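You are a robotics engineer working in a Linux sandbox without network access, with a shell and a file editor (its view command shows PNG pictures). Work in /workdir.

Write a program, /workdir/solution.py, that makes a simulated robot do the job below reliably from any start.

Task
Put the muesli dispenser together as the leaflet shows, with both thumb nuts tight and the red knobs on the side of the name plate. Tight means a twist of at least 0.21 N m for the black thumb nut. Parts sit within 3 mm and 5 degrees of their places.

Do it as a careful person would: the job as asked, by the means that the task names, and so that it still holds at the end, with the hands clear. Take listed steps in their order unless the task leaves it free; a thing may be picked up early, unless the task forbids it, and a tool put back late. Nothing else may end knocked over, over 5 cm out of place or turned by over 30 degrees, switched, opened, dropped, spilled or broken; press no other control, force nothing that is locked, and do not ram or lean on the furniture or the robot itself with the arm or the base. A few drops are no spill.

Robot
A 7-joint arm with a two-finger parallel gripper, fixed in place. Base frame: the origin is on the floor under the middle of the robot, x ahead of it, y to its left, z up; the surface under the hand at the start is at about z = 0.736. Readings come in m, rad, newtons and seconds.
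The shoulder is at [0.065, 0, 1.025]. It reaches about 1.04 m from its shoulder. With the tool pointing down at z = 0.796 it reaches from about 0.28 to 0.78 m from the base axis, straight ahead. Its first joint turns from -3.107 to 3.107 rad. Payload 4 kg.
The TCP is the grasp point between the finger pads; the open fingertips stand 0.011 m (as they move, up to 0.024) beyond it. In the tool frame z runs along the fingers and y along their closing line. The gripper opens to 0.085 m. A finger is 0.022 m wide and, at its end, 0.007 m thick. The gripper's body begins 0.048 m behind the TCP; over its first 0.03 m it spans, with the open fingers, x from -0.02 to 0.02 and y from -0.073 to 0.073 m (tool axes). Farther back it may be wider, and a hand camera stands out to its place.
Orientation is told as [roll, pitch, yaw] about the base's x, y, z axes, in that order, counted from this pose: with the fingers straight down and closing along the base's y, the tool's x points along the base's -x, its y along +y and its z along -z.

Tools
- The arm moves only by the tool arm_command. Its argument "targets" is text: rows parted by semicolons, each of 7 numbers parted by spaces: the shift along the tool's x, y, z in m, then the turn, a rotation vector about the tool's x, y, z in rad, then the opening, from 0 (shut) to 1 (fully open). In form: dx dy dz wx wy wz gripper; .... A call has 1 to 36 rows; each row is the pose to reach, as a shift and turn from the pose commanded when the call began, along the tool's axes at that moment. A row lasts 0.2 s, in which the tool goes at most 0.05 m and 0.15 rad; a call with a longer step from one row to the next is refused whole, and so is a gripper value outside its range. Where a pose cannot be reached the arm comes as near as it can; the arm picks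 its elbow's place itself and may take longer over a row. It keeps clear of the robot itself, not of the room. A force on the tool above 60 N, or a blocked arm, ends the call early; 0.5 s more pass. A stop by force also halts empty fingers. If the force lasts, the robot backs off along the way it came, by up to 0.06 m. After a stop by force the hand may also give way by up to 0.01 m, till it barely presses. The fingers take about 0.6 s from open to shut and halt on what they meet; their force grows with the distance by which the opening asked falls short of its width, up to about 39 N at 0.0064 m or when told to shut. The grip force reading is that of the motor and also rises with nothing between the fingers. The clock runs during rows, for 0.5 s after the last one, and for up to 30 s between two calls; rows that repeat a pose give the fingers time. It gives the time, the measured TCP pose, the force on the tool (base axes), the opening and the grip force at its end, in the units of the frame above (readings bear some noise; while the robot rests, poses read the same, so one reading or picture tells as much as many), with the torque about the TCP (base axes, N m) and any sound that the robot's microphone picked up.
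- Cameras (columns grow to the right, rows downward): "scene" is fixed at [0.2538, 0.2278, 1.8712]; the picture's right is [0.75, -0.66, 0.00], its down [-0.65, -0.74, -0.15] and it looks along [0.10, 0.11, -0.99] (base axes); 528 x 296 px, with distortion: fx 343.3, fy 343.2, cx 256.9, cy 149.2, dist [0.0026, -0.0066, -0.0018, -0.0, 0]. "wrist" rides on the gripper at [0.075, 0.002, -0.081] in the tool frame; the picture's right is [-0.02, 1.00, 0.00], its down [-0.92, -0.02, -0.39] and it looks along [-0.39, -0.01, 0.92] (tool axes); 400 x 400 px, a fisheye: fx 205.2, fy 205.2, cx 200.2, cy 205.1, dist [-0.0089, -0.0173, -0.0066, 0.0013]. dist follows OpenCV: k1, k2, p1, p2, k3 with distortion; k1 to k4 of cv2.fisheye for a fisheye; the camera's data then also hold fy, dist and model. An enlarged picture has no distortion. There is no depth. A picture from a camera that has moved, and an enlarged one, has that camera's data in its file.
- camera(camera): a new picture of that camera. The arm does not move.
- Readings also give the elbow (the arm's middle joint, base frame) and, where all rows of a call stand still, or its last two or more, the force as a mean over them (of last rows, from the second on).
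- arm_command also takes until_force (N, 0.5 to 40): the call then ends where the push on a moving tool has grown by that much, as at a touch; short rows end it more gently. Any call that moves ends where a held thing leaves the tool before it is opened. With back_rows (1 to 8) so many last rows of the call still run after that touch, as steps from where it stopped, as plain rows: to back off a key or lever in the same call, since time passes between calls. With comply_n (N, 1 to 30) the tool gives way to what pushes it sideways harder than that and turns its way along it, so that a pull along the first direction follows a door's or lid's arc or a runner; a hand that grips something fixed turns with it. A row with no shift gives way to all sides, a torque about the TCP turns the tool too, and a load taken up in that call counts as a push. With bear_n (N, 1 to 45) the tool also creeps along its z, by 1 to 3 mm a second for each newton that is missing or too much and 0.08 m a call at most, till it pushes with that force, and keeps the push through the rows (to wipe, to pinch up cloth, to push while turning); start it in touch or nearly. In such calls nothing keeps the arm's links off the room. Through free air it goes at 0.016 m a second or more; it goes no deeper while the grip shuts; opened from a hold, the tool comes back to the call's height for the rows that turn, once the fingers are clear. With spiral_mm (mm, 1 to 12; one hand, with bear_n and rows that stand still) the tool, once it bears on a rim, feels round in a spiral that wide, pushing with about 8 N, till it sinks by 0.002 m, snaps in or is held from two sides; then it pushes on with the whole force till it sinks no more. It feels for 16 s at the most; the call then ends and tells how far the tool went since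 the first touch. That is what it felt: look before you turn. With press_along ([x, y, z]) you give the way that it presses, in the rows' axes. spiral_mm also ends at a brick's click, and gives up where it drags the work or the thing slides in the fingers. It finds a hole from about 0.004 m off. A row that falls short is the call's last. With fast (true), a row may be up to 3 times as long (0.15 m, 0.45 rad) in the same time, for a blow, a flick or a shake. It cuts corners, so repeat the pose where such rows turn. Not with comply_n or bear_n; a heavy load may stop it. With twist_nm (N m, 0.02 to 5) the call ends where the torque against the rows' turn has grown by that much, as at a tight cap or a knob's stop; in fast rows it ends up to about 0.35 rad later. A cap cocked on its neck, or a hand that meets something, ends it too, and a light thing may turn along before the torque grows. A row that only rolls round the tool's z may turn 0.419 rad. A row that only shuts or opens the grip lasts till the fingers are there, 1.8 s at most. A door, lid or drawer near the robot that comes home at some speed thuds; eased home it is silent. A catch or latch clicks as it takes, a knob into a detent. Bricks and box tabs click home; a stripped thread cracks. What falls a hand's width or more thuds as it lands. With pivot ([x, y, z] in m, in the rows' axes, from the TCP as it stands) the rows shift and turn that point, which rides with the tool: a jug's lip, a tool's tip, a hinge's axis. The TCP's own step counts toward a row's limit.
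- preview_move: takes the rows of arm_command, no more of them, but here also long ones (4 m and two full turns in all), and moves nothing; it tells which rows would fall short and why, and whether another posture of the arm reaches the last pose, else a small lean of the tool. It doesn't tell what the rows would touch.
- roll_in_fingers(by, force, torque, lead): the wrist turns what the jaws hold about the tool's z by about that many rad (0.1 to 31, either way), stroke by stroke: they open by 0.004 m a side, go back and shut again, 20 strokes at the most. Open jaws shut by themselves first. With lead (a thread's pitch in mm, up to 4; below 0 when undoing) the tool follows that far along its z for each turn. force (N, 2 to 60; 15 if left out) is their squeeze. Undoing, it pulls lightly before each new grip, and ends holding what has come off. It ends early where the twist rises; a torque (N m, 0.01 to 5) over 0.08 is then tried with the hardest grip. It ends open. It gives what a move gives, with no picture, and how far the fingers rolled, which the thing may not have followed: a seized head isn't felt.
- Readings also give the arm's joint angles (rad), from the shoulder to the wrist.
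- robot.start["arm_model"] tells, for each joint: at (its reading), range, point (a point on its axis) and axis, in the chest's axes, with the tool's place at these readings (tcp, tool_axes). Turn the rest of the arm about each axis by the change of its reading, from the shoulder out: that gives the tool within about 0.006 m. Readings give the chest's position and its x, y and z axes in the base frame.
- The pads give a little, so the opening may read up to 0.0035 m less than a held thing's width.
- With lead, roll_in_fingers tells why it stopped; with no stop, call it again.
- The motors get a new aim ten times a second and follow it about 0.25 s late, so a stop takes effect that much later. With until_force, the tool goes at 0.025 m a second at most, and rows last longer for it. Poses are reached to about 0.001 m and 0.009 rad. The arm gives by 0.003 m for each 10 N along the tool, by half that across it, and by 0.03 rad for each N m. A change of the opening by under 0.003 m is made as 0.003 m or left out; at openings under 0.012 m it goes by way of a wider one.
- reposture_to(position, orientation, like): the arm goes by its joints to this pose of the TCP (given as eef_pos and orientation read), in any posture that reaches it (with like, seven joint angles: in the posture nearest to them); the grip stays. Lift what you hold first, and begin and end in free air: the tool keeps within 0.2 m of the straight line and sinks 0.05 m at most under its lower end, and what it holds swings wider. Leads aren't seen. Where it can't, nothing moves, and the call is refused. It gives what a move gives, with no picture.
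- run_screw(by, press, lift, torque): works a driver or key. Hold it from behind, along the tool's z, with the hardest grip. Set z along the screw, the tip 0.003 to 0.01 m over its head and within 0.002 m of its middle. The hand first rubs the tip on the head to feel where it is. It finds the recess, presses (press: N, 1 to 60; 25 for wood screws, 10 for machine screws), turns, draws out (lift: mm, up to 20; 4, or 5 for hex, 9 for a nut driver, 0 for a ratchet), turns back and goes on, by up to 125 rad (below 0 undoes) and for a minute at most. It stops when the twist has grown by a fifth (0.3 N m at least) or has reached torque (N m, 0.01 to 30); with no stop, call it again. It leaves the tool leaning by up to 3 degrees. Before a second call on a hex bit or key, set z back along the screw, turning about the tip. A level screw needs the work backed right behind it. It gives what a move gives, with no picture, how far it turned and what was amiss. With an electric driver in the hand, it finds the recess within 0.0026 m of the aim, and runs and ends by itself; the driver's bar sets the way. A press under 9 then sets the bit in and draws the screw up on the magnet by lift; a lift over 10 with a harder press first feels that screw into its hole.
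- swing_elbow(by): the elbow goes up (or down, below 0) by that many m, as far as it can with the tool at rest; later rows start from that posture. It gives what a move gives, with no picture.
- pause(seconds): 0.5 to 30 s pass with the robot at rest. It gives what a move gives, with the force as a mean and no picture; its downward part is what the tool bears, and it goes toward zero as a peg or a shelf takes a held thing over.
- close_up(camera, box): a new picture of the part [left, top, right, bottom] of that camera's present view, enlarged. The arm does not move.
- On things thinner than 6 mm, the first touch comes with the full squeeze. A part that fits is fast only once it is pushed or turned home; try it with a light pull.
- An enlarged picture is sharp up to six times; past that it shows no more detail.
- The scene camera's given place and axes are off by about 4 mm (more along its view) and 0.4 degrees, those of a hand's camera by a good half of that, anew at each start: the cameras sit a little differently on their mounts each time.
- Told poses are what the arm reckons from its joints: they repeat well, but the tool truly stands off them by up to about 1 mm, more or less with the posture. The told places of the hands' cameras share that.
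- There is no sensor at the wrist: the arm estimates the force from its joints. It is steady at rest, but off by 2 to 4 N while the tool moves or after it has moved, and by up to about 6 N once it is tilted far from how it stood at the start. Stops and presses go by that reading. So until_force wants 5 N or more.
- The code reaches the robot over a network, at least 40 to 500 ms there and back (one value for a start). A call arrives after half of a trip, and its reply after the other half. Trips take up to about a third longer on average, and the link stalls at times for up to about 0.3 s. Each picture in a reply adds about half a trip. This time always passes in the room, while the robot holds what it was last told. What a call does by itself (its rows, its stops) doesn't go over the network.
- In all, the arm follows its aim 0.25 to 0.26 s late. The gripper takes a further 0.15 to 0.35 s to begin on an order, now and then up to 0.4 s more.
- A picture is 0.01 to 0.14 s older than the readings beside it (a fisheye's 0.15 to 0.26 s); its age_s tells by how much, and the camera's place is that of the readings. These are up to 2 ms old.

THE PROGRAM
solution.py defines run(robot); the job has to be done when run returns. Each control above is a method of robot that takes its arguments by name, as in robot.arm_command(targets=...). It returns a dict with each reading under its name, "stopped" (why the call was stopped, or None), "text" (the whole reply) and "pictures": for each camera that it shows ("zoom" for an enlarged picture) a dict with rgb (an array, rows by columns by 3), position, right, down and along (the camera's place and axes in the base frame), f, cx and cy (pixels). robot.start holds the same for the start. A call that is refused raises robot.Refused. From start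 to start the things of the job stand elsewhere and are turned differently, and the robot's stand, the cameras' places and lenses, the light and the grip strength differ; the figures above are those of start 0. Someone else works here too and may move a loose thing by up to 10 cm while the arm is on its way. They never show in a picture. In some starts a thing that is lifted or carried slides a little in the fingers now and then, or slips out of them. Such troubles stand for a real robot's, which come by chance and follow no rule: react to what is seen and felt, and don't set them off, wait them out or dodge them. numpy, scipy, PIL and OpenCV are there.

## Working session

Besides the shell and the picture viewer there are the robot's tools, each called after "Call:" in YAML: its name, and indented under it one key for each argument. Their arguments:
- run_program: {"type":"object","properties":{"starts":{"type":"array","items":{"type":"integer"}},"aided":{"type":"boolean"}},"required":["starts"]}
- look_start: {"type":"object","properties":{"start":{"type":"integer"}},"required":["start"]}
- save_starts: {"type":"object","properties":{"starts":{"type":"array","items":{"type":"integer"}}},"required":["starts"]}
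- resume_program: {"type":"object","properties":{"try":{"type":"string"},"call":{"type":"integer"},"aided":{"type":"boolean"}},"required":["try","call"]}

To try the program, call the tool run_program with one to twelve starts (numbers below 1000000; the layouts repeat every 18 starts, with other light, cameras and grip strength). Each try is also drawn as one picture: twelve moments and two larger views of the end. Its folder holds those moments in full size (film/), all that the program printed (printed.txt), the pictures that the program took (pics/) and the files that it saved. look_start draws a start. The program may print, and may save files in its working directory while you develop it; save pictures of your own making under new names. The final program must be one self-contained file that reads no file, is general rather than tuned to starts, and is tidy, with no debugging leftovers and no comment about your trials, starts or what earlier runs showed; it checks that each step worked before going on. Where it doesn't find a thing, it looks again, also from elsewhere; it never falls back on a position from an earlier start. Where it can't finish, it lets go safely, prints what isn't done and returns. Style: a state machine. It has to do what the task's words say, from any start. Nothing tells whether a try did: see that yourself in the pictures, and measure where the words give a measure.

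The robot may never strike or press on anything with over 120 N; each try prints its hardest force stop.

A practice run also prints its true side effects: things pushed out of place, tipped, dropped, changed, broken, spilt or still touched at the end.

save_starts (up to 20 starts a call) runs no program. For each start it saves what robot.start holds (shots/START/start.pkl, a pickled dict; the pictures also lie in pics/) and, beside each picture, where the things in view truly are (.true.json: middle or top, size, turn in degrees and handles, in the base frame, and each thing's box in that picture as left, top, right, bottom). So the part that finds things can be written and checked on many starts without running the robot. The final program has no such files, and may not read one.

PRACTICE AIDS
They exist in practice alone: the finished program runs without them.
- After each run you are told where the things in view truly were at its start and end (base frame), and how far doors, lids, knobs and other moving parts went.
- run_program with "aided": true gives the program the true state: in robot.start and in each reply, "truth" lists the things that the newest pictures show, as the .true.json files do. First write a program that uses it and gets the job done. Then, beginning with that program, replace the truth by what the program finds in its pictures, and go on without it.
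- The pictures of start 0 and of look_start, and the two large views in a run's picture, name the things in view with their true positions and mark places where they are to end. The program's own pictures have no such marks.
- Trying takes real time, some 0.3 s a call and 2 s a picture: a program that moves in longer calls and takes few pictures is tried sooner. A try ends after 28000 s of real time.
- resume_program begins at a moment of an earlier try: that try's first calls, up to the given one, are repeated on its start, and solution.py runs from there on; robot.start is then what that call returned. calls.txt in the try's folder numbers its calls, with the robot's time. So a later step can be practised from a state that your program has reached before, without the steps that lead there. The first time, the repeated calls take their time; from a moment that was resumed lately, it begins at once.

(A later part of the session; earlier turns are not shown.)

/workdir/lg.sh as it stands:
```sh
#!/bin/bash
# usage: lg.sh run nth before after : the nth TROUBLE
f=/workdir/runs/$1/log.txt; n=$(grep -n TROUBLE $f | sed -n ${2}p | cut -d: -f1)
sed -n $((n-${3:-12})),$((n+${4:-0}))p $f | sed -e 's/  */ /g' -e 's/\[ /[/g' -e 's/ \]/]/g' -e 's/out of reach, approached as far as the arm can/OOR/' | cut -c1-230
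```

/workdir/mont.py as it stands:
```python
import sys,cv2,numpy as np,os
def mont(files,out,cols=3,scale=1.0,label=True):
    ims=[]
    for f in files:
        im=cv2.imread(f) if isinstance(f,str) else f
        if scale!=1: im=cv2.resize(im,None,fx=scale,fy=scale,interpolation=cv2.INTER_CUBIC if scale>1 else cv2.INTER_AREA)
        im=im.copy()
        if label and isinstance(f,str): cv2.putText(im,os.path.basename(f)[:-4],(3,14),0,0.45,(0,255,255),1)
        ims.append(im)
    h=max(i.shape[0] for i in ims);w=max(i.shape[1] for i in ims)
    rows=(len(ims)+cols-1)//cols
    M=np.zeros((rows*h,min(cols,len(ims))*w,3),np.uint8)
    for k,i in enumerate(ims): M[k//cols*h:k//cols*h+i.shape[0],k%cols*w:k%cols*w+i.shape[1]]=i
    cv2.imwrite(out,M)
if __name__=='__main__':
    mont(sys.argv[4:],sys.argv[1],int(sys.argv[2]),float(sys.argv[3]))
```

```bash
cd /workdir && grep -n -B14 "ACCEPT pan" runs/017_start113/log.txt | sed -e 's/  */ /g' | cut -c1-170; python3 mont.py tmp/m.png 1 1 runs/017_start113/f027.jpg runs/017_start113/f020.jpg; cat src/d_vision.py
```

```text
113- c107 t195 arm_ 8 [563.6 30.7 800.2] F [ 1. -1. -0.] Tz 0.02 w2.9 g31 q3567 [ 0.3 -0.3 0.6 -1.3] 
114- c108 t196 arm_ 8 [559.5 34. 800.7] F [ 2. -2. 0.] Tz -0.07 w2.9 g31 q3567 [ 0.3 -0.3 0.6 -1.3] 
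115- c109 t199 arm_ 8 [561.3 32.8 792.6] F [ 1. -3. 0.] Tz 0.26 w2.9 g32 q3567 [ 0.3 -0.3 0.7 -1.3] 
116- c110 t200 arm_ 8 [562.8 32.5 790.9] F [ 1. -1. 1.] Tz 0.24 w2.9 g31 q3567 [ 0.3 -0.3 0.7 -1.3] 
117- fit_load17 pan 0.76/102 moved [ 0.3 -0.3 -0. ] [-0.3 0.2 -0. ] true [-1.2 -1.1 -3. ] tilt 4/0.1 yaw -1.0 
118- fit_stand18 base 0.67/264 moved [-0.3 -0.4 0.4] [-0. 0. 0.3] true [0.4 0.6 0.6] tilt 0/0.0 yaw 0.1 
119- OFF [0.7 0.2 2.1] [ 0. -0.1 -0.2] 
120-== release [pan] call 113 cpu 42
121- c114 t205 arm_ [562.9 32.4 791. ] F [ 1. -0. 2.] Tz 0.18 w20.0 g0 q3567 [ 0.3 -0.3 0.7 -1.3] 
122- c115 t208 arm_ [559.3 32.4 840.9] F [-0. 0. -1.] Tz -0.08 w20.0 g0 q3567 [ 0.3 -0.2 0.8 -1.3] 
123-== check [pan] call 115 cpu 42
124- fit_stand19 base 0.81/431 moved [-0.3 -0.1 0.2] [-0. 0. -0.1] true [0.3 0.9 0.5] tilt 0/0.0 yaw 0.0 
125- fit_seated20 pan 0.72/139 moved [ 0.2 0.3 -0.1] [0. 0.1 0.3] true [-1.2 0.7 -3.3] tilt 4/0.1 yaw -0.7 
126-== accept [pan] call 118 cpu 42
127: ACCEPT pan [ 0.2 0.3 -0.1] askew 0.3

# -------------------------------------------------------------------- vision

class Lens:
    """One camera: its data, and how it truly sits against its told place."""

    def __init__(self, name, picture):
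        self.name, self.data = name, picture
        self.error = np.eye(4)

    def pixel(self, local):
        """Where a point in the camera's axes shows in the whole picture."""
        data, side = self.data, max(norm(local[:2]), 1e-9)
        angle = math.atan2(side, local[2])
        if data.get("model") == "fisheye":
            spread = angle * (1 + sum(k * angle ** (2 * i + 2) for i, k in enumerate(data["dist"])))
        else:
            spread = math.tan(min(angle, 1.4))
        return np.array([data["cx"], data["cy"]]) + data["f"] * spread * local[:2] / side

    def box(self, local, radius):
        """The part of the whole picture that, enlarged and straightened, shows a ball about the point."""
        angles, halves = np.arctan2(local[:2], local[2]), np.arctan2(radius, np.hypot(local[:2], local[2]))
        low, high = np.tan(np.clip([angles - halves, angles + halves], (-1.05, -0.95), (1.05, 0.8)))
        pixels = np.array([[self.pixel(np.array([x, y, 1])) for x in (low[0], high[0])] for y in (low[1], high[1])])
        first = np.array([pixels[:, 0, 0].max(), pixels[0, :, 1].max()])
        last = np.array([pixels[:, 1, 0].min(), pixels[1, :, 1].min()])
        middle, half = (first + last) / 2, np.maximum((last - first) / 2, 10)
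        box = np.clip(np.concatenate([middle - half, middle + half]), 0, np.tile(self.data["rgb"].shape[1::-1], 2))
        return [int(value) for value in box.round()]


def told_pose(picture):
    axes = np.array([picture["right"], picture["down"], picture["along"]], float).T
    left, _, right = np.linalg.svd(axes)
    return frame(picture["position"], left @ right)


class View:
    """An enlarged picture, with the hand as it stood then."""

    def __init__(self, picture, lens, hand):
        self.lens, self.hand, self.told = lens, hand, told_pose(picture)
        self.focal, self.middle = picture["f"], np.array([picture["cx"], picture["cy"]])
        self.image = cv2.GaussianBlur(picture["rgb"].astype(np.float32), (0, 0), 0.7)
        self.limits = np.array(self.image.shape[1::-1])

    @property
    def pose(self):
        return self.told @ self.lens.error

    def project(self, points):
        local = carry(inverse(self.pose), points)
        depth = np.maximum(local[..., 2], 1e-4)
        return self.focal * local[..., :2] / depth[..., None] + self.middle, depth

    def rays(self, pixels):
        return unit(level((pixels - self.middle) / self.focal, 1)) @ self.pose[:3, :3].T

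    def shows(self, pixels, margin=3):
        return ((pixels > margin) & (pixels < self.limits - 1 - margin)).all(-1)

    def colours(self, pixels):
        return cv2.remap(self.image, pixels.astype(np.float32), None, cv2.INTER_LINEAR,
                         borderMode=cv2.BORDER_REPLICATE)

    def first_hits(self, pixels, bodies):
        eye, rays = self.pose[:3, 3], self.rays(pixels)
        depth, paint = np.full(len(rays), 9.0), np.full(len(rays), PLAIN)
        for body in bodies:
            offset = body.centre - eye
            if (offset @ offset - (rays @ offset) ** 2 < body.reach ** 2).any():
                body.first_hits(eye, rays, depth, paint)
        return depth, paint


class Outline:
    """The edge points of a body that a view should show, and the contrast expected across each."""

    def __init__(self, view, body, others):
        self.view, self.body = view, body
        shape, eye = body.shape, view.pose[:3, 3]
        points, directions = body.skin(), shape.directions @ body.pose[:3, :3].T
        radii = (shape.radii * body.size * MM)[:, None]
        side = np.cross(directions, points - eye)
        sine = np.clip(radii / np.maximum(np.linalg.norm(side, axis=1, keepdims=True), 1e-6), -1, 1)
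        points = points + radii * (unit(side) * np.sqrt(1 - sine ** 2) + np.cross(directions, unit(side)) * sine)
        pixels, depth = view.project(points)
        run = (view.project(points + directions * 1e-4)[0] - pixels) * (depth / view.focal / 1e-4)[:, None]
        index = np.flatnonzero(view.shows(pixels) & (np.linalg.norm(run, axis=1) > 0.2))
        points, pixels, depth = points[index], pixels[index], depth[index]
        normals = unit(run[index][:, ::-1] * (1, -1))
        step = normals * np.maximum(0.8, 0.45 * MM * view.focal / depth)[:, None]
        distance = np.linalg.norm(points - eye, axis=1)

        def both_sides(bodies, times=1):
            found = view.first_hits(np.vstack([pixels - times * step, pixels + times * step]), bodies)
            return found[0].reshape(2, -1), found[1].reshape(2, -1)

        own, own_paint = both_sides([body])
        rest, rest_paint = both_sides(others)
        paint = np.where(own < rest, own_paint, rest_paint)
        slack = 4 * MM + np.sqrt(2 * np.abs(radii[index, 0]) * np.linalg.norm(step, axis=1) * depth / view.focal)
        behind = own.max(0) > distance + slack
        painted = (own_paint[0] != own_paint[1]) & (np.abs(own - distance).min(0) < slack)
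        covered = np.minimum(rest, both_sides([view.hand], 5)[0]).min(0) < distance - slack
        drawn = shape.always[index] & ((own.min(0) > distance - slack) | body.seen_through(eye, points))
        keep = (behind & (own.min(0) < distance + slack) | painted | drawn) & ~covered
        keep &= drawn | (paint != DARK).any(0)
        dark, red = (paint == DARK).astype(int) - (paint == WHITE), (paint == RED).astype(int)
        self.index = index[keep]
        self.local, self.normals = body.local(points[keep]), normals[keep]
        self.lighter = np.sign(dark[0] - dark[1])[keep]
        self.redder = np.where(self.lighter == 0, (red[1] - red[0])[keep], 0)
        self.outward = np.zeros(len(self.local), int)
        if shape.glossy:
            plain = [(both_sides(others, times)[1] == PLAIN).all(0) for times in (5, 10, 15, 20)]
            self.outward = self.lighter * np.all(plain, 0)[keep]
        self.found = self.strength = None

    def __len__(self):
        return len(self.local)

    def contrasts(self, span):
        """How much of the expected contrast there is at each pixel step across each edge point."""
        pixels = self.view.project(self.body.point(self.local))[0]
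        across = pixels[:, None] + self.normals[:, None] * np.arange(-span - 1, span + 2)[:, None]
        run = (self.normals[:, ::-1] * (1, -1))[:, None]
        colours = sum(self.view.colours(across + run * k) for k in (-2.4, -1.2, 0, 1.2, 2.4)) / 5
        light = cv2.blur(colours.mean(2), (15, 1), borderType=cv2.BORDER_REPLICATE)[:, 1:-1] + 25
        change = (colours[:, 2:] - colours[:, :-2]) / light[..., None]
        contrast = np.sqrt(change.mean(2) ** 2 + 3 * change.var(2))
        redness = change[..., 0] - change[..., 1:].mean(2)
        contrast = np.where(self.redder[:, None] != 0, 1.5 * self.redder[:, None] * redness, contrast)
        lighter = (self.lighter - self.outward)[:, None]
        contrast = np.where(lighter != 0, lighter * change[..., 0], contrast)
        return pixels, contrast * self.view.shows(across[:, 1:-1], 1)

    def match(self, distance):
        """Note the strongest picture edges within that distance of each edge point."""
        scale = self.view.focal / np.median(self.view.project(self.body.point(self.local))[1])
        band = int(np.clip(9 * MM * scale, 4, 20)) if self.outward.any() else 0
        span = int(np.clip(distance * scale, 4, 40)) + band
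        pixels, contrast = self.contrasts(span)
        left, mid, right = contrast[:, :-2], contrast[:, 1:-1], contrast[:, 2:]
        peaks = np.where((mid >= left) & (mid > right) & (mid > 0.035), mid, 0)
        for side in SIDES if band else ():
            # A glossy thing is full of glints; the last strong edge before the plain ground is its rim.
            rows = peaks[self.outward == side, ::side]
            beyond = np.max([np.roll(rows, -k, 1) for k in range(1, band + 1)], 0)
            rows = rows * (beyond < rows / 2) * (rows > rows.max(1, keepdims=True) / 2)
            rows[:, -band:] = 0
            peaks[self.outward == side, ::side] = rows
        fine = np.clip((left - right) / (2 * np.minimum(left - 2 * mid + right, -1e-6)), -0.5, 0.5)
        best = np.argsort(-peaks, axis=1)[:, :4]
        peaks = np.take_along_axis(peaks, best, 1)
        self.strength = peaks / (peaks + 0.12) * np.sqrt(peaks / (peaks[:, :1] + 1e-9))
        self.found = (pixels * self.normals).sum(1)[:, None] + best + np.take_along_axis(fine, best, 1) - span + 1

    def misses(self, blur):
        """For each point: pixels to its edge, the trust in that edge, and pixels gained per shift."""
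        view = self.view
        points = self.body.point(self.local)
        pixels, depth = view.project(points)
        gaps = self.found - (pixels * self.normals).sum(1)[:, None]
        spread = np.maximum(blur * view.focal / depth, 0.7)
        trust = self.strength * np.exp(-0.5 * (gaps / spread[:, None]) ** 2)
        best = trust.argmax(1)[:, None]
        trust = np.take_along_axis(trust, best, 1)[:, 0]
        slope = np.column_stack([self.normals * view.focal, -((pixels - view.middle) * self.normals).sum(1)])
        slope = slope / depth[:, None] @ view.pose[:3, :3].T
        return points, np.take_along_axis(gaps, best, 1)[:, 0], trust, spread, slope


def twist_columns(pose, points, slope):
    """Pixels gained per shift and turn of a frame, in its own axes."""
    return np.hstack([slope @ pose[:3, :3], np.cross(points - pose[:3, 3], slope) @ pose[:3, :3]])


def twisted(pose, twist):
    return pose @ frame(twist[:3], turn(twist[3:6]))


def narrowing(widest, finest):
    """Search distances for the rounds of a fit."""
    return np.geomspace(widest, finest, 2 + int(math.log(widest / finest) / 0.42))


def outlines_of(body, views, others, distance):
    outlines = [outline for outline in (Outline(view, body, others) for view in views) if len(outline) > 3]
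    for outline in outlines:
        outline.match(distance)
    return outlines


class Fit:
    """A body drawn onto the edges in some views, and the share of its outline that was found there.

    The body may shift along and turn about the axes of a frame, and grow, by about the seven freedoms.
    """

    def __init__(self, body, views, others, about, freedom, widest=4 * MM, finest=0.0):
        self.body = body = body.at(body.pose)
        finest = max(finest, body.shape.blur * MM)
        self.share, self.trust, self.count = 0.0, 0.0, 0
        rider, moved = inverse(about) @ body.pose, np.zeros(7)
        stiffness = np.diag(np.maximum(freedom, 1e-7) ** -2.0)
        for distance in narrowing(widest, finest):
            outlines = outlines_of(body, views, others, distance)
            # Points on one edge err together, so many of them tell little more than a few.
            weight = 40 / (40 + sum(map(len, outlines))) * distance / finest
            for _ in range(3 if outlines else 0):
                normal, pull, trusts = stiffness.copy(), -stiffness @ moved, []
                for outline in outlines:
                    points, gaps, trust, spread, slope = outline.misses(distance * 0.4)
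                    growth = ((points - body.position) * slope).sum(1) / body.size
                    columns = np.column_stack([twist_columns(about, points, slope), growth])
                    weighted = columns.T * (weight * trust / spread ** 2)
                    normal, pull = normal + weighted @ columns, pull + weighted @ gaps
                    trusts.extend(trust)
                step = np.linalg.solve(normal, pull)
                about, moved = twisted(about, step), moved + step
                body.pose, body.size = about @ rider, body.size + step[6]
                self.share, self.count = float(np.mean(np.array(trusts) > 0.12)), len(trusts)
                self.trust = float(np.mean(trusts))


def best_seen(fits):
    return max(fits, key=lambda fit: fit.share + fit.trust)


def likelier(expected, other, margin=0.1):
    """The expected fit, unless the other one is clearly better seen."""
    margin *= 2 if other.body.shape.glossy else 1
    return other if other.share > expected.share + margin and other.trust > 1.03 * expected.trust else expected


def slides(held, pinch):
    """Small moves that a pinched part may have made: down, swung between the pads, or sagged across them."""
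    step = min(5 * MM / np.linalg.norm(held.corners() - pinch[:3, 3], axis=1).max(), 7 * DEG)
    turns = [frame(rotation=turn(axis * step * times)) for axis in (X, Y) for times in (1, -1, 3, -3)]
    return [frame(-UP * drop * MM) for drop in (3.5, 7, 10.5, 14)] + [pinch @ by @ inverse(pinch) for by in turns]


def fit_in_fingers(held, pinch, freedom, views, others):
    """A fit of a held part near to how it was gripped, or else where it has slid to; and whether it has."""
    widest = max(4 * MM, 0.07 * held.reach)
    fit = first = Fit(held, views, others, pinch, freedom, widest)
    for _ in range(3):
        if fit.share > 0.82:
            break
        tries = [Fit(held.at(by @ held.pose), views, others, pinch, freedom, widest) for by in slides(held, pinch)]
        slid = best_seen(tries + [Fit(held, views, others, pinch, 3 * np.array(freedom), 2 * widest)])
        if likelier(fit, slid, 0.06) is fit:
            break
        fit, held = slid, slid.body
    return fit, fit is not first


def calibrate(lens, bodies, views, others):
    """Find how the camera sits, and the common size and table height of bodies seen from several sides."""
    first_view = 8 + 3 * len(bodies)
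    freedom = np.concatenate([[3 * MM] * 3, [0.005] * 3, [0.05, 0.01], [0.01, 0.01, 0.1] * len(bodies),
                              ([0.35 * MM] * 3 + [0.001] * 3) * len(views)])
    moved = np.zeros(len(freedom))
    moved[:6] = *lens.error[:3, 3], *turn_vector(lens.error[:3, :3])
    for distance in narrowing(12 * MM, 0.7 * MM):
        outlines = [outline for body in bodies for outline in
                    outlines_of(body, views, [b for b in bodies + others if b is not body], distance)]
        for _ in range(4):
            normal, pull = np.diag(freedom ** -2), -moved / freedom ** 2
            for outline in outlines:
                body, view = outline.body, outline.view
                points, gaps, trust, spread, slope = outline.misses(distance * 0.4)
                camera = -twist_columns(view.pose, points, slope)
                own = twist_columns(frame(body.position), points, slope)
                growth = ((points - body.position) * slope).sum(1) / body.size
                columns = np.column_stack([camera, growth, own[:, [2, 0, 1, 5]], camera])
                index = np.r_[0:8, 8 + 3 * bodies.index(body) + np.arange(3),
                              first_view + 6 * views.index(view) + np.arange(6)]
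                weighted = columns.T * (0.5 * trust / spread ** 2)
                normal[np.ix_(index, index)] += weighted @ columns
                pull[index] += weighted @ gaps
            step = np.linalg.solve(normal, pull)
            moved += step
            lens.error = twisted(lens.error, step)
            for body, (x, y, yaw) in zip(bodies, step[8:first_view].reshape(-1, 3)):
                body.pose = frame(body.position + (x, y, step[7]), turn(UP * yaw) @ body.pose[:3, :3])
                body.size += step[6]
            for view, twist in zip(views, step[first_view:].reshape(-1, 6)):
                view.told = twisted(view.told, twist)
```

View /workdir/tmp/m.png

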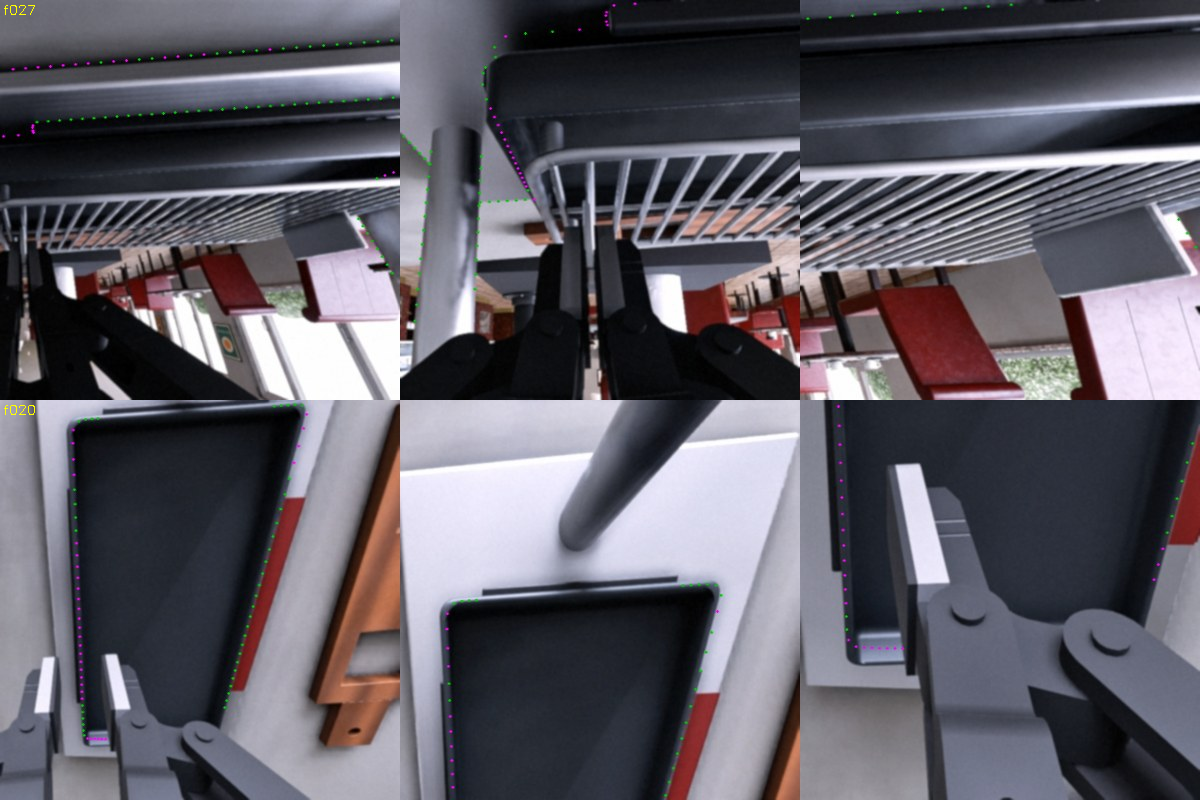

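```bash
cd /workdir && sed -n 72,114p runs/017_start113/log.txt | sed -e 's/  */ /g' -e 's/ q3567 \[[^]]*\]//' | cut -c1-150; grep -n -A32 "^def base_shape\|^def pan_shape" src/c_parts.py | head -90; sed -n 1,30p src/c_parts.py
```

```text
== choose [pan] call 69 cpu 23
== plan [pan] call 69 cpu 23
== approach [pan] call 69 cpu 23
 grip pan cost 0.00 w 2.5 polar [ 59. 379. 768. 0. -0. 24.] 
 c70 t137 arm_ [254. 325.7 918.8] F [ 0. -1. 1.] Tz 0.07 w20.0 g0 
 c71 t138 arm_ [254. 325.7 919. ] F [ 0. -1. 1.] Tz 0.06 w20.0 g0 
 fit_part4 pan 0.71/293 moved [-1. 0.2 -0.1] [ 0. -0. -0.2] true [-1.7 -1.1 0. ] tilt 0/0.0 yaw 0.3 
 c75 t142 arm_ [253.8 325. 828.4] F [ 0. -1. 1.] Tz 0.05 w20.0 g0 
 fit_part5 pan 0.71/545 moved [-0.2 -0.2 -0.1] [-0. -0. 0.] true [-1.6 -1.3 -0.1] tilt 0/0.0 yaw 0.3 
== grasp [pan] call 78 cpu 24
 c79 t147 arm_ 10 [254.3 324.7 768.4] F [ 1. 0. -0.] Tz 0.03 w20.0 g0 
 c80 t149 arm_ [254.3 324.8 768.5] F [ 1. -1. 2.] Tz 0.03 w2.9 g31 
== lift [pan] call 80 cpu 24
 c81 t151 arm_ [254.5 325.2 828.8] F [ 1. -0. -1.] Tz -0.07 w2.9 g31 
 fit_load6 pan 0.82/168 moved [1.7 0.3 0.5] [ 0.4 -1.3 0.8] true [-0.3 -0.5 0.4] tilt 0/1.4 yaw 0.2 
== bring [pan] call 84 cpu 26
## NEWPLACE pan [504. 47. 920.] yaw -75.0 tilt 1 call 85
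 c85 t162 arm_ [552.6 60.6 942.1] F [ 0. -0. 0.] Tz 0.11 w2.9 g31 
 c86 t165 arm_ [561.5 30.7 823.7] F [ 0. -1. 0.] Tz -0.06 w2.9 g31 
== align [pan] call 86 cpu 26
 fit_load7 pan 0.71/168 moved [0.9 0.3 0.6] [ 0.4 -0.6 0.6] true [0. 0.6 1.4] tilt 1/0.6 yaw -0.0 
 fit_stand8 base 0.95/254 moved [0.3 0.9 0.1] [-0. 0. -0.1] true [0.4 0.4 0.3] tilt 0/0.0 yaw 0.1 
 OFF [-1.4 -1.5 42.7] [ 0. 0.6 -0.1] 
 c90 t171 arm_ [563.2 30. 797.8] F [ 1. -1. 0.] Tz 0.09 w2.9 g31 
 fit_load9 pan 0.75/126 moved [ 1.9 -1.3 3.8] [-3.4 0.6 -0.7] true [-1. -0.4 -3. ] tilt 0/4.1 yaw -1.4 
 fit_stand10 base 0.95/207 moved [-0.1 -0.1 0.2] [-0. 0. 0.1] true [0.4 0.5 0.5] tilt 0/0.0 yaw 0.1 
 OFF [ 0.7 -1.2 13.2] [-3.9 1.3 -1.5] SLID
 c94 t178 arm_ [562.1 32.5 805.8] F [ 2. -1. -0.] Tz 0.16 w2.9 g31 
 fit_load11 pan 0.77/104 moved [0.1 0. 0. ] [-0.1 -0.1 0.1] true [-0.5 -1. -2.8] tilt 4/0.2 yaw -0.5 
 fit_stand12 base 0.82/196 moved [0. 0.3 0.2] [-0. -0. -0.2] true [0.7 0.5 0.4] tilt 0/0.0 yaw -0.1 
 OFF [ 0.5 -0.5 17.5] [-0.2 -0.1 0.6] 
 c98 t183 arm_ [562.3 32.6 805.8] F [ 1. -0. 1.] Tz 0.12 w2.9 g31 
 fit_load13 pan 0.80/128 moved [ 0.2 -0.2 -0.1] [-0.2 0.3 -0.2] true [-0.5 -0.1 -3.3] tilt 4/0.3 yaw -0.7 
 fit_stand14 base 0.74/201 moved [0. 0.1 0.1] [-0. 0. -0.1] true [0.8 0.5 0.3] tilt 0/0.0 yaw -0.1 
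 OFF [-0.5 -0.5 17.1] [-0.2 0.3 -0.6] 
 c102 t188 arm_ [562.9 32.8 805.7] F [-0. -1. 1.] Tz 0.12 w2.9 g32 
 fit_load15 pan 0.78/104 moved [0.1 0. 0.1] [-0.1 -0. 0.1] true [-0.5 -0.7 -2.6] tilt 4/0.1 yaw -0.9 
 fit_stand16 base 0.94/147 moved [0.2 0. 0.2] [-0. -0. -0.] true [0.8 0.3 0.4] tilt 0/0.0 yaw -0.1 
 OFF [ 0.1 0.4 17.7] [-0. -0.1 0.2] 
== insert [pan] call 105 cpu 39
 c106 t194 arm_ 8 [563.5 30.4 809.5] F [ 1. -1. 0.] Tz -0.08 w2.9 g31 
 c107 t195 arm_ 8 [563.6 30.7 800.2] F [ 1. -1. -0.] Tz 0.02 w2.9 g31 
 c108 t196 arm_ 8 [559.5 34. 800.7] F [ 2. -2. 0.] Tz -0.07 w2.9 g31 
18:def base_shape():
19-    """The name plate is on the side of -y."""
20-    shape = Shape(5)
21-    shape.block((-155, 155), (-75, 75), (0, PLATE_TOP), rounding=1)
22-    shape.block((-70, 70), (-75.5, -62), (1, PLATE_TOP + 0.3), RED)
23-    for side in SIDES:
24-        shape.block((-79.7, 79.7), (side * 56.5, side * 59.6), (PLATE_TOP, RAIL_TOP), DARK)
25-        shape.block((side * 111.5, side * 114.6), (-39.8, 39.8), (PLATE_TOP, RAIL_TOP), DARK)
26-        post = frame((side * POST_X, 0, 0))
27-        shape.drum(9, (PLATE_TOP, COLLAR_TOP - 4), place=post)
28-        shape.drum(15, (COLLAR_TOP - 4, COLLAR_TOP), place=post, spacing=2)
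29-        shape.drum(4, (COLLAR_TOP, STUD_TOP - 2), place=post, spacing=1.5)
30-        shape.drum(4, (STUD_TOP - 2, STUD_TOP), place=post, top_radius=3, spacing=2)
31-    return shape
32-
33-
34:def pan_shape():
35-    """The very rim mirrors the ground, so the pan is drawn a little smaller than it is."""
36-    shape = Shape(7, blur=2.0, glossy=True)
37-    for z, k in itertools.product((1.5, PAN_TOP - 1.5), (4, 12)):
38-        rim = np.roll(level(oblong(107.7, 52.7, 4.2), z), k, 0)
39-        shape.edge(rim[:8], radius=1.5, spacing=3)
40-        shape.edge(rim[7:9], radius=1.5)
41-    section = [(109.2, 1.5), (108.7, 0.4), (107.7, 0), (107, 0), (107, 17.6), (107.7, 18), (108.7, 17.6), (109.2, 16.5)]
42-    rings = np.array([level(oblong(half, half - 55, half - 103.5), z) for half, z in section])
43-    shape.solid(np.vstack([level(oblong(108, 53, 4), z) for z in (0, PAN_FLOOR)]), DARK)
44-    for k in range(4):
45-        for run in (np.arange(4 * k, 4 * k + 4), np.arange(4 * k - 1, 4 * k + 1)):
46-            shape.solid(rings[:, run].reshape(-1, 3), DARK)
47-    return shape
48-
49-
50-def grate_shape():
51-    shape = Shape(3, blur=1.2)
52-    shape.solid(np.vstack([level(oblong(103.5, 48.5, 11), z) for z in (9.5, 11.5)]), PLAIN)
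53-    shape.edge(level(oblong(102, 47.3, 11), 10.5), closed=True, radius=1.5, always=True)
54-    for side in SIDES:
55-        shape.block((side * (TAB_X - 1.5), side * (TAB_X + 1.5)), (-16, 16), (11, TAB_TOP - 0.6), rounding=0.7)
56-        for foot in SIDES:
57-            shape.drum(2.8, (0, 9), place=frame((side * 94.3, foot * 43.2, 0)), spacing=4)
58-        # The bars stand off centre, so each half is drawn for one of the two ways round.
59-        for x in np.arange(-93, 97, 9):
60-            shape.edge([(side * x, 0, 11), (side * x, side * 42, 11)], radius=1.0, always=True, spacing=42)
61-    return shape
62-
63-
64-def deck_shape():
65-    shape = Shape(4)
66-    height = (0.2, DECK_TOP - 0.3)

# ------------------------------------------------ the kit, in mm at full size

PLATE_TOP, POST_X, COLLAR_TOP, STUD_TOP = 13.3, 135.0, 130.7, 148.7
RAIL_TOP = 21.0
PAN_SEAT, PAN_FLOOR, PAN_TOP = 14.0, 3.8, 18.0
TAB_X, TAB_TOP = 88.0, 32.0
DECK_TOP, WINDOW_X = 10.0, 58.0
NUT_TOP, NUT_FLATS = 16.0, 27.0
CHUTE_SHOULDER, CHUTE_AXLE, CHUTE_TOP = 28.0, 54.0, 90.0
WHEEL_AXLE = 18.3
HOPPER_FLANGE, HOPPER_TOP = 10.0, 136.0
LID_BRIM, LID_TOP = 8.0, 36.0
ALONG_Y = frame(rotation=turn([-math.pi / 2, 0, 0]))
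SIDES = (-1, 1)


def base_shape():
    """The name plate is on the side of -y."""
    shape = Shape(5)
    shape.block((-155, 155), (-75, 75), (0, PLATE_TOP), rounding=1)
    shape.block((-70, 70), (-75.5, -62), (1, PLATE_TOP + 0.3), RED)
    for side in SIDES:
        shape.block((-79.7, 79.7), (side * 56.5, side * 59.6), (PLATE_TOP, RAIL_TOP), DARK)
        shape.block((side * 111.5, side * 114.6), (-39.8, 39.8), (PLATE_TOP, RAIL_TOP), DARK)
        post = frame((side * POST_X, 0, 0))
        shape.drum(9, (PLATE_TOP, COLLAR_TOP - 4), place=post)
        shape.drum(15, (COLLAR_TOP - 4, COLLAR_TOP), place=post, spacing=2)
        shape.drum(4, (COLLAR_TOP, STUD_TOP - 2), place=post, spacing=1.5)
        shape.drum(4, (STUD_TOP - 2, STUD_TOP), place=post, top_radius=3, spacing=2)
```

```bash
cd /workdir && grep -h -B2 "ACCEPT pan" runs/01[4567]_start*/log.txt | grep fit_seated | sed -e 's/  */ /g' | cut -c1-150; python3 mont.py tmp/m.png 1 1 runs/017_start113/f015.jpg runs/017_start113/f017.jpg
```

```text
 fit_seated10 pan 0.89/157 moved [0.2 0.8 0.2] [-0. 0. -0.2] true [-0.4 0.4 1. ] tilt 0/0.0 yaw -0.1 
 fit_seated12 pan 0.83/192 moved [-0.2 0.5 0.3] [-0. 0.1 -0.1] true [ 0.8 -0. 1.3] tilt 0/0.1 yaw -0.3 
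 fit_seated12 pan 0.85/198 moved [ 0.8 -0.7 -0.2] [ 0.1 -0. -0.1] true [ 0. 0.8 -1.3] tilt 0/0.1 yaw 0.4 
 fit_seated23 pan 0.78/190 moved [-0.5 -0.5 -0.1] [ 0. -0. -0.] true [ 1.1 0.4 -0.9] tilt 0/0.1 yaw 1.0 
 fit_seated10 pan 0.86/134 moved [-0.2 -0.7 0.1] [ 0. -0.1 0.2] true [ 0.3 0.4 -0.9] tilt 0/0.1 yaw 0.6 
 fit_seated10 pan 0.93/150 moved [-1. -0.4 0.1] [-0. 0. 0.3] true [-0.2 1. -1.1] tilt 0/0.0 yaw 0.3 
 fit_seated10 pan 0.92/130 moved [ 0.1 -0.8 0.3] [-0. -0. 0.1] true [-0.5 0.6 -0.2] tilt 0/0.0 yaw 0.4 
 fit_seated20 pan 0.72/139 moved [ 0.2 0.3 -0.1] [0. 0.1 0.3] true [-1.2 0.7 -3.3] tilt 4/0.1 yaw -0.7 
 fit_seated10 pan 0.81/143 moved [-0.2 -1.1 0.2] [-0. -0. 0.3] true [ 1.3 0.2 -0.1] tilt 0/0.0 yaw 0.4 
 fit_seated21 pan 0.85/151 moved [ 0.4 -0.1 0.2] [-0. -0. -0.5] true [-0.5 -1.3 -0. ] tilt 0/0.0 yaw 0.1 
 fit_seated13 pan 0.92/153 moved [-0.3 -0.3 0.1] [-0. -0. 0.3] true [-1. -0.3 -0.9] tilt 0/0.0 yaw 0.2 
 fit_seated24 pan 0.90/201 moved [-0.9 0.8 0.3] [-0.1 0. -0.5] true [0.7 0.1 1.7] tilt 0/0.1 yaw -0.2 
 fit_seated13 pan 0.81/149 moved [-0.3 -0.9 0.1] [-0. -0. 0.3] true [ 0.2 0.2 -0.3] tilt 0/0.0 yaw 0.5 
 fit_seated10 pan 0.84/217 moved [-0.2 -0.9 -0.1] [ 0. 0. -0.4] true [0.8 1.6 0.5] tilt 0/0.0 yaw -0.2 
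```

View /workdir/tmp/m.png

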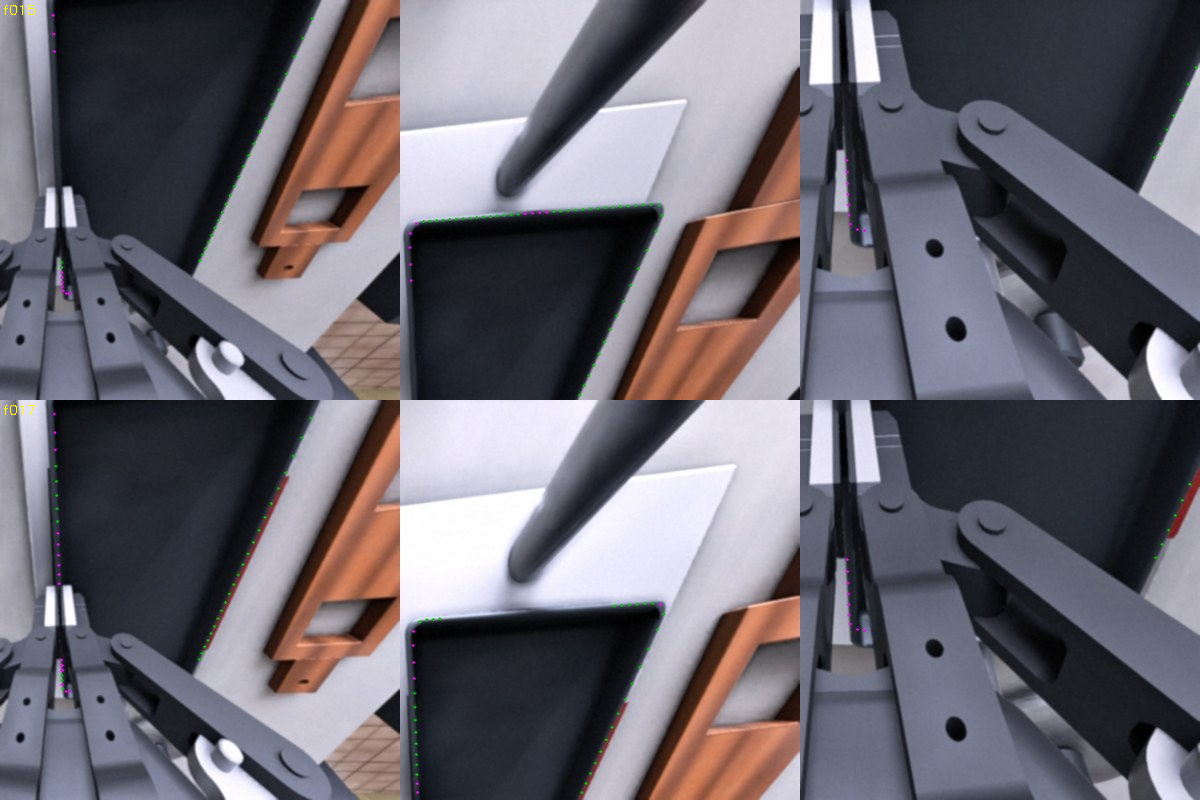

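```bash
cd /workdir && cat dev/lib.py; cat dev/pl.py; ./lg.sh 017_start121 2 10 8; echo; grep -n "TROUBLE" runs/017_start122/log.txt | head -12
```

```text
import glob,pickle,sys,time,os
os.environ.setdefault('OPENBLAS_NUM_THREADS','1')
sys.path.insert(0,'/workdir')
from mont import mont
for f in sorted(glob.glob('/workdir/src/*.py')): exec(compile(open(f).read(),f,'exec'))
np.set_printoptions(suppress=True,precision=3,linewidth=200)
def overlay(v,bodies,others=(),k=1.5,dist=0.001):
    im=cv2.resize(v.image[:,:,::-1].astype('u1'),None,fx=k,fy=k,interpolation=cv2.INTER_CUBIC)
    for b in bodies:
        ol=Outline(v,b,[o for o in list(bodies)+list(others) if o is not b])
        if len(ol):
            ol.match(dist); P,g,t,sp,_=ol.misses(dist*0.4)
            for u,tt in zip(v.project(P)[0],t): cv2.circle(im,tuple(int(x) for x in ((u+0.5)*k-0.5)*8),8,(0,200,0) if tt>0.12 else (255,0,255),-1,cv2.LINE_AA,3)
    return im
def truth_body(t,size=None,z0=None):
    k=t['name'].split()[-1]; L=dict(base=310,pan=220,grate=208,deck=306,chute=58,wheel=41,hopper=100,lid=104,nut=28,leaflet=455)[k]
    b=Body(k,SHAPES[k],upright([*t['centre'][:2],z0 or t['foot_top_z'][0]],t['yaw']*DEG),size or t['size'][0]/L/MM)
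    if k=='wheel': b.pose=b.seat((0,13,18.3))
    return b
class Rec:
    def __init__(s,name):
        d=pickle.load(open(f'/workdir/runs/{name}/rec.pkl','rb')); s.rec=d['rec']; s.pics=d['pics']; s.d=d
        s.lens=Lens('wrist',{}); s.lens.error=s.rec[-1]['error']
    def view(s,c):
        p=s.pics[c]; v=View(dict(p,rgb=cv2.imdecode(p['png'],1)),s.lens if p['cam']=='wrist' else Lens('scene',{}),hand_at(p['tool'],p['width'])); v.call=c; return v
    def views(s,state,k=0):
        i=[j for j,r in enumerate(s.rec) if r['state']==state][k]; hi=s.rec[i+1]['call'] if i+1<len(s.rec) else 1e9
        return [s.view(c) for c in s.pics if s.rec[i]['call']<c<=hi]
    def at(s,state,k=0): return [r for r in s.rec if r['state']==state][k]
def B(t): return t and Body(t[0],SHAPES[t[0]],t[1],t[2])
from lib import *
import json
def layout(n):
    T={}
    for f in glob.glob(f'/workdir/shots/{n}/pics/*.true.json'):
        d=json.load(open(f)); d=d if isinstance(d,list) else d['things']
        for t in d: T[(t['name'],tuple(t['centre']))]=t
    T=list(T.values()); base=truth_body([t for t in T if 'base' in t['name']][0])
    room=Room(base.position[2]); room.stand=base
    for t in T:
        if 'leaf' in t['name']: room.leaflet=truth_body(t,z0=room.table)
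        elif 'base' not in t['name']: room.loose.append(truth_body(t,base.size,room.table))
    if room.leaflet is None:
        for f in glob.glob(f'/workdir/runs/00[67]_start{n}/data.pkl'):
            for p in pickle.load(open(f,'rb'))['pics']:
                for t in p['truth'] or []:
                    if 'leaf' in t['name']: room.leaflet=truth_body(t,z0=room.table)
    return room
if __name__=='__main__':
  for n in map(int,sys.argv[1:]):
    room=layout(n); built={'base':np.eye(4)}; out=[]; t0=time.time(); sc=room.stand.size*MM
    for st in leaflet_steps():
        built[st.name]=built[st.support]@frame(np.array(st.seat)*sc); seat=room.stand.pose@built[st.name]
        grips=grips_for(st.kind,room.stand.size); rise=st.entry*sc+4*MM
        parts=[p for p in room.loose if p.kind==st.kind]
        ok=next(filter(None,([q for q in [(room.transfer(p,seat@frame(UP*st.short*sc,turn(Y*a*DEG)),rise,grips),p) for p in parts] if q[0]] for a in (WHEEL_TURNS if st.kind=="wheel" else (0,)))),[])
        if ok:
            pl,part=min(ok,key=lambda p:p[0][0]); tool=pl[2]@pl[1].pose; load=part.at(inverse(pl[1].pose)); room.loose.remove(part)
            r=room.route(raised(tool,APPROACH),within_reach(raised(pl[3]@pl[1].pose,rise+HOVER)),pl[1].width,load)
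            out.append('%s %.1f/%d%s'%(st.kind[:2],pl[0],round(180-lean_of(tool)/DEG),'' if r else 'NOROUTE'))
        elif parts:
            part=parts[0]; ob=room.bodies(but=part); room.loose.remove(part)
            out.append('%s NO(%d,%d)'%(st.kind[:2].upper(),sum(room.stance(g,part,APPROACH,ob)[1] is not None for g in grips),sum(room.stance(g,part.at(seat),rise,ob)[1] is not None for g in grips)))
        else: out.append('-')
        room.stand=room.stand.joined(Body(st.kind,SHAPES[st.kind],seat,room.stand.size))
    print(n,'L' if room.leaflet else ' ',' '.join(out),'t%.0f'%(time.time()-t0),flush=True)
 c65 t127 arm_ [354.4 -295.4 1134.1] F [2. -1. 1.] Tz -0.04 w20.8 g0 q3567 [0.3 -0. 1.3 0.] 
 c67 t129 arm_ [454.3 -239.7 1133.2] F [-1. -3. -1.] Tz 0.24 w20.8 g0 q3567 [0.2 -0. 1.3 0.] 
 c69 t132 arm_ [456.9 -126.8 1133.8] F [-0. -2. 1.] Tz 0.11 w20.8 g0 q3567 [0. -0. 1.3 0.] 
== review [pan] call 70 cpu 17
== find_parts [pan] call 70 cpu 17
 found pan [455.1 -240. 768.9] lean 1 share 0.74 cpu 36
 find3 pan 0.74/349 moved [-0.3 -1.8 -10.7] [-8.7 -0.1 0.1] true [1.1 1. 2.9] tilt 0/1.4 yaw -0.6 LOOSE
== choose [pan] call 70 cpu 54
== inspect [pan] call 70 cpu 54
 c71 t166 arm_ [13.4 221. 998.1] F [1. -0. 1.] Tz 0.08 w20.8 g0 q3567 [-0.8 0.1 1.3 -2.3] EXTRA {'OOR': "row 18 (row 18: the arm would meet the robot's body; short by 0.016 m and 0.017 rad)"}
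!! TROUBLE inspect pan the arm fell short
== recover [pan] call 71 cpu 54
 c72 t170 arm_ 15 [16.1 245.2 1057.6] F [1. -1. -0.] Tz -0.04 w20.8 g0 q3567 [-0.8 0.1 1.5 -2.3] 
 c73 t171 swin 0.3 [16.1 245.1 1057.5] F [1. -0. -0.] Tz -0.04 w20.8 g0 q3567 [-0.8 0.1 1.5 -2.3] EXTRA {'OOR': 'row 1'}
== survey [pan] call 73 cpu 54
 c74 t176 arm_ [598.8 264.2 1133.8] F [1. 1. 0.] Tz 0.06 w20.8 g0 q3567 [-0.8 0.5 1.5 -0.3] 
 c77 t179 arm_ [658.9 43.2 1133.5] F [0. 1. -0.] Tz 0.12 w20.8 g0 q3567 [-0.7 0.4 1.5 -0.2] 
 c80 t182 arm_ [630. -184.1 1135.2] F [1. -0. -1.] Tz 0.03 w20.8 g0 q3567 [-0.6 0.4 1.5 -0.2] 
 c83 t186 arm_ [520.2 -384.6 1133.8] F [2. -0. 1.] Tz 0.05 w20.8 g0 q3567 [-0.5 0.3 1.5 -0.2] 

44:!! TROUBLE approach pan the pan is not where it was
130:!! TROUBLE lift grate stopped in row 6: the held thing left the tool; the commanded pose is now the measured one
202:!! TROUBLE bring deck test drop
455:!! TROUBLE set_down left nut stopped in row 5: the held thing left the tool; the commanded pose is now the measured one
463:!! TROUBLE plan right nut there is no way to take the right nut
483:!! TROUBLE approach right nut the nut is not where it was
497:!! TROUBLE plan right nut there is no way to take the right nut
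511:!! TROUBLE plan right nut there is no way to take the right nut
525:!! TROUBLE plan right nut there is no way to take the right nut
534:!! TROUBLE approach left chute the arm fell short
549:!! TROUBLE approach left chute the arm fell short
564:!! TROUBLE approach left chute the arm fell short
```

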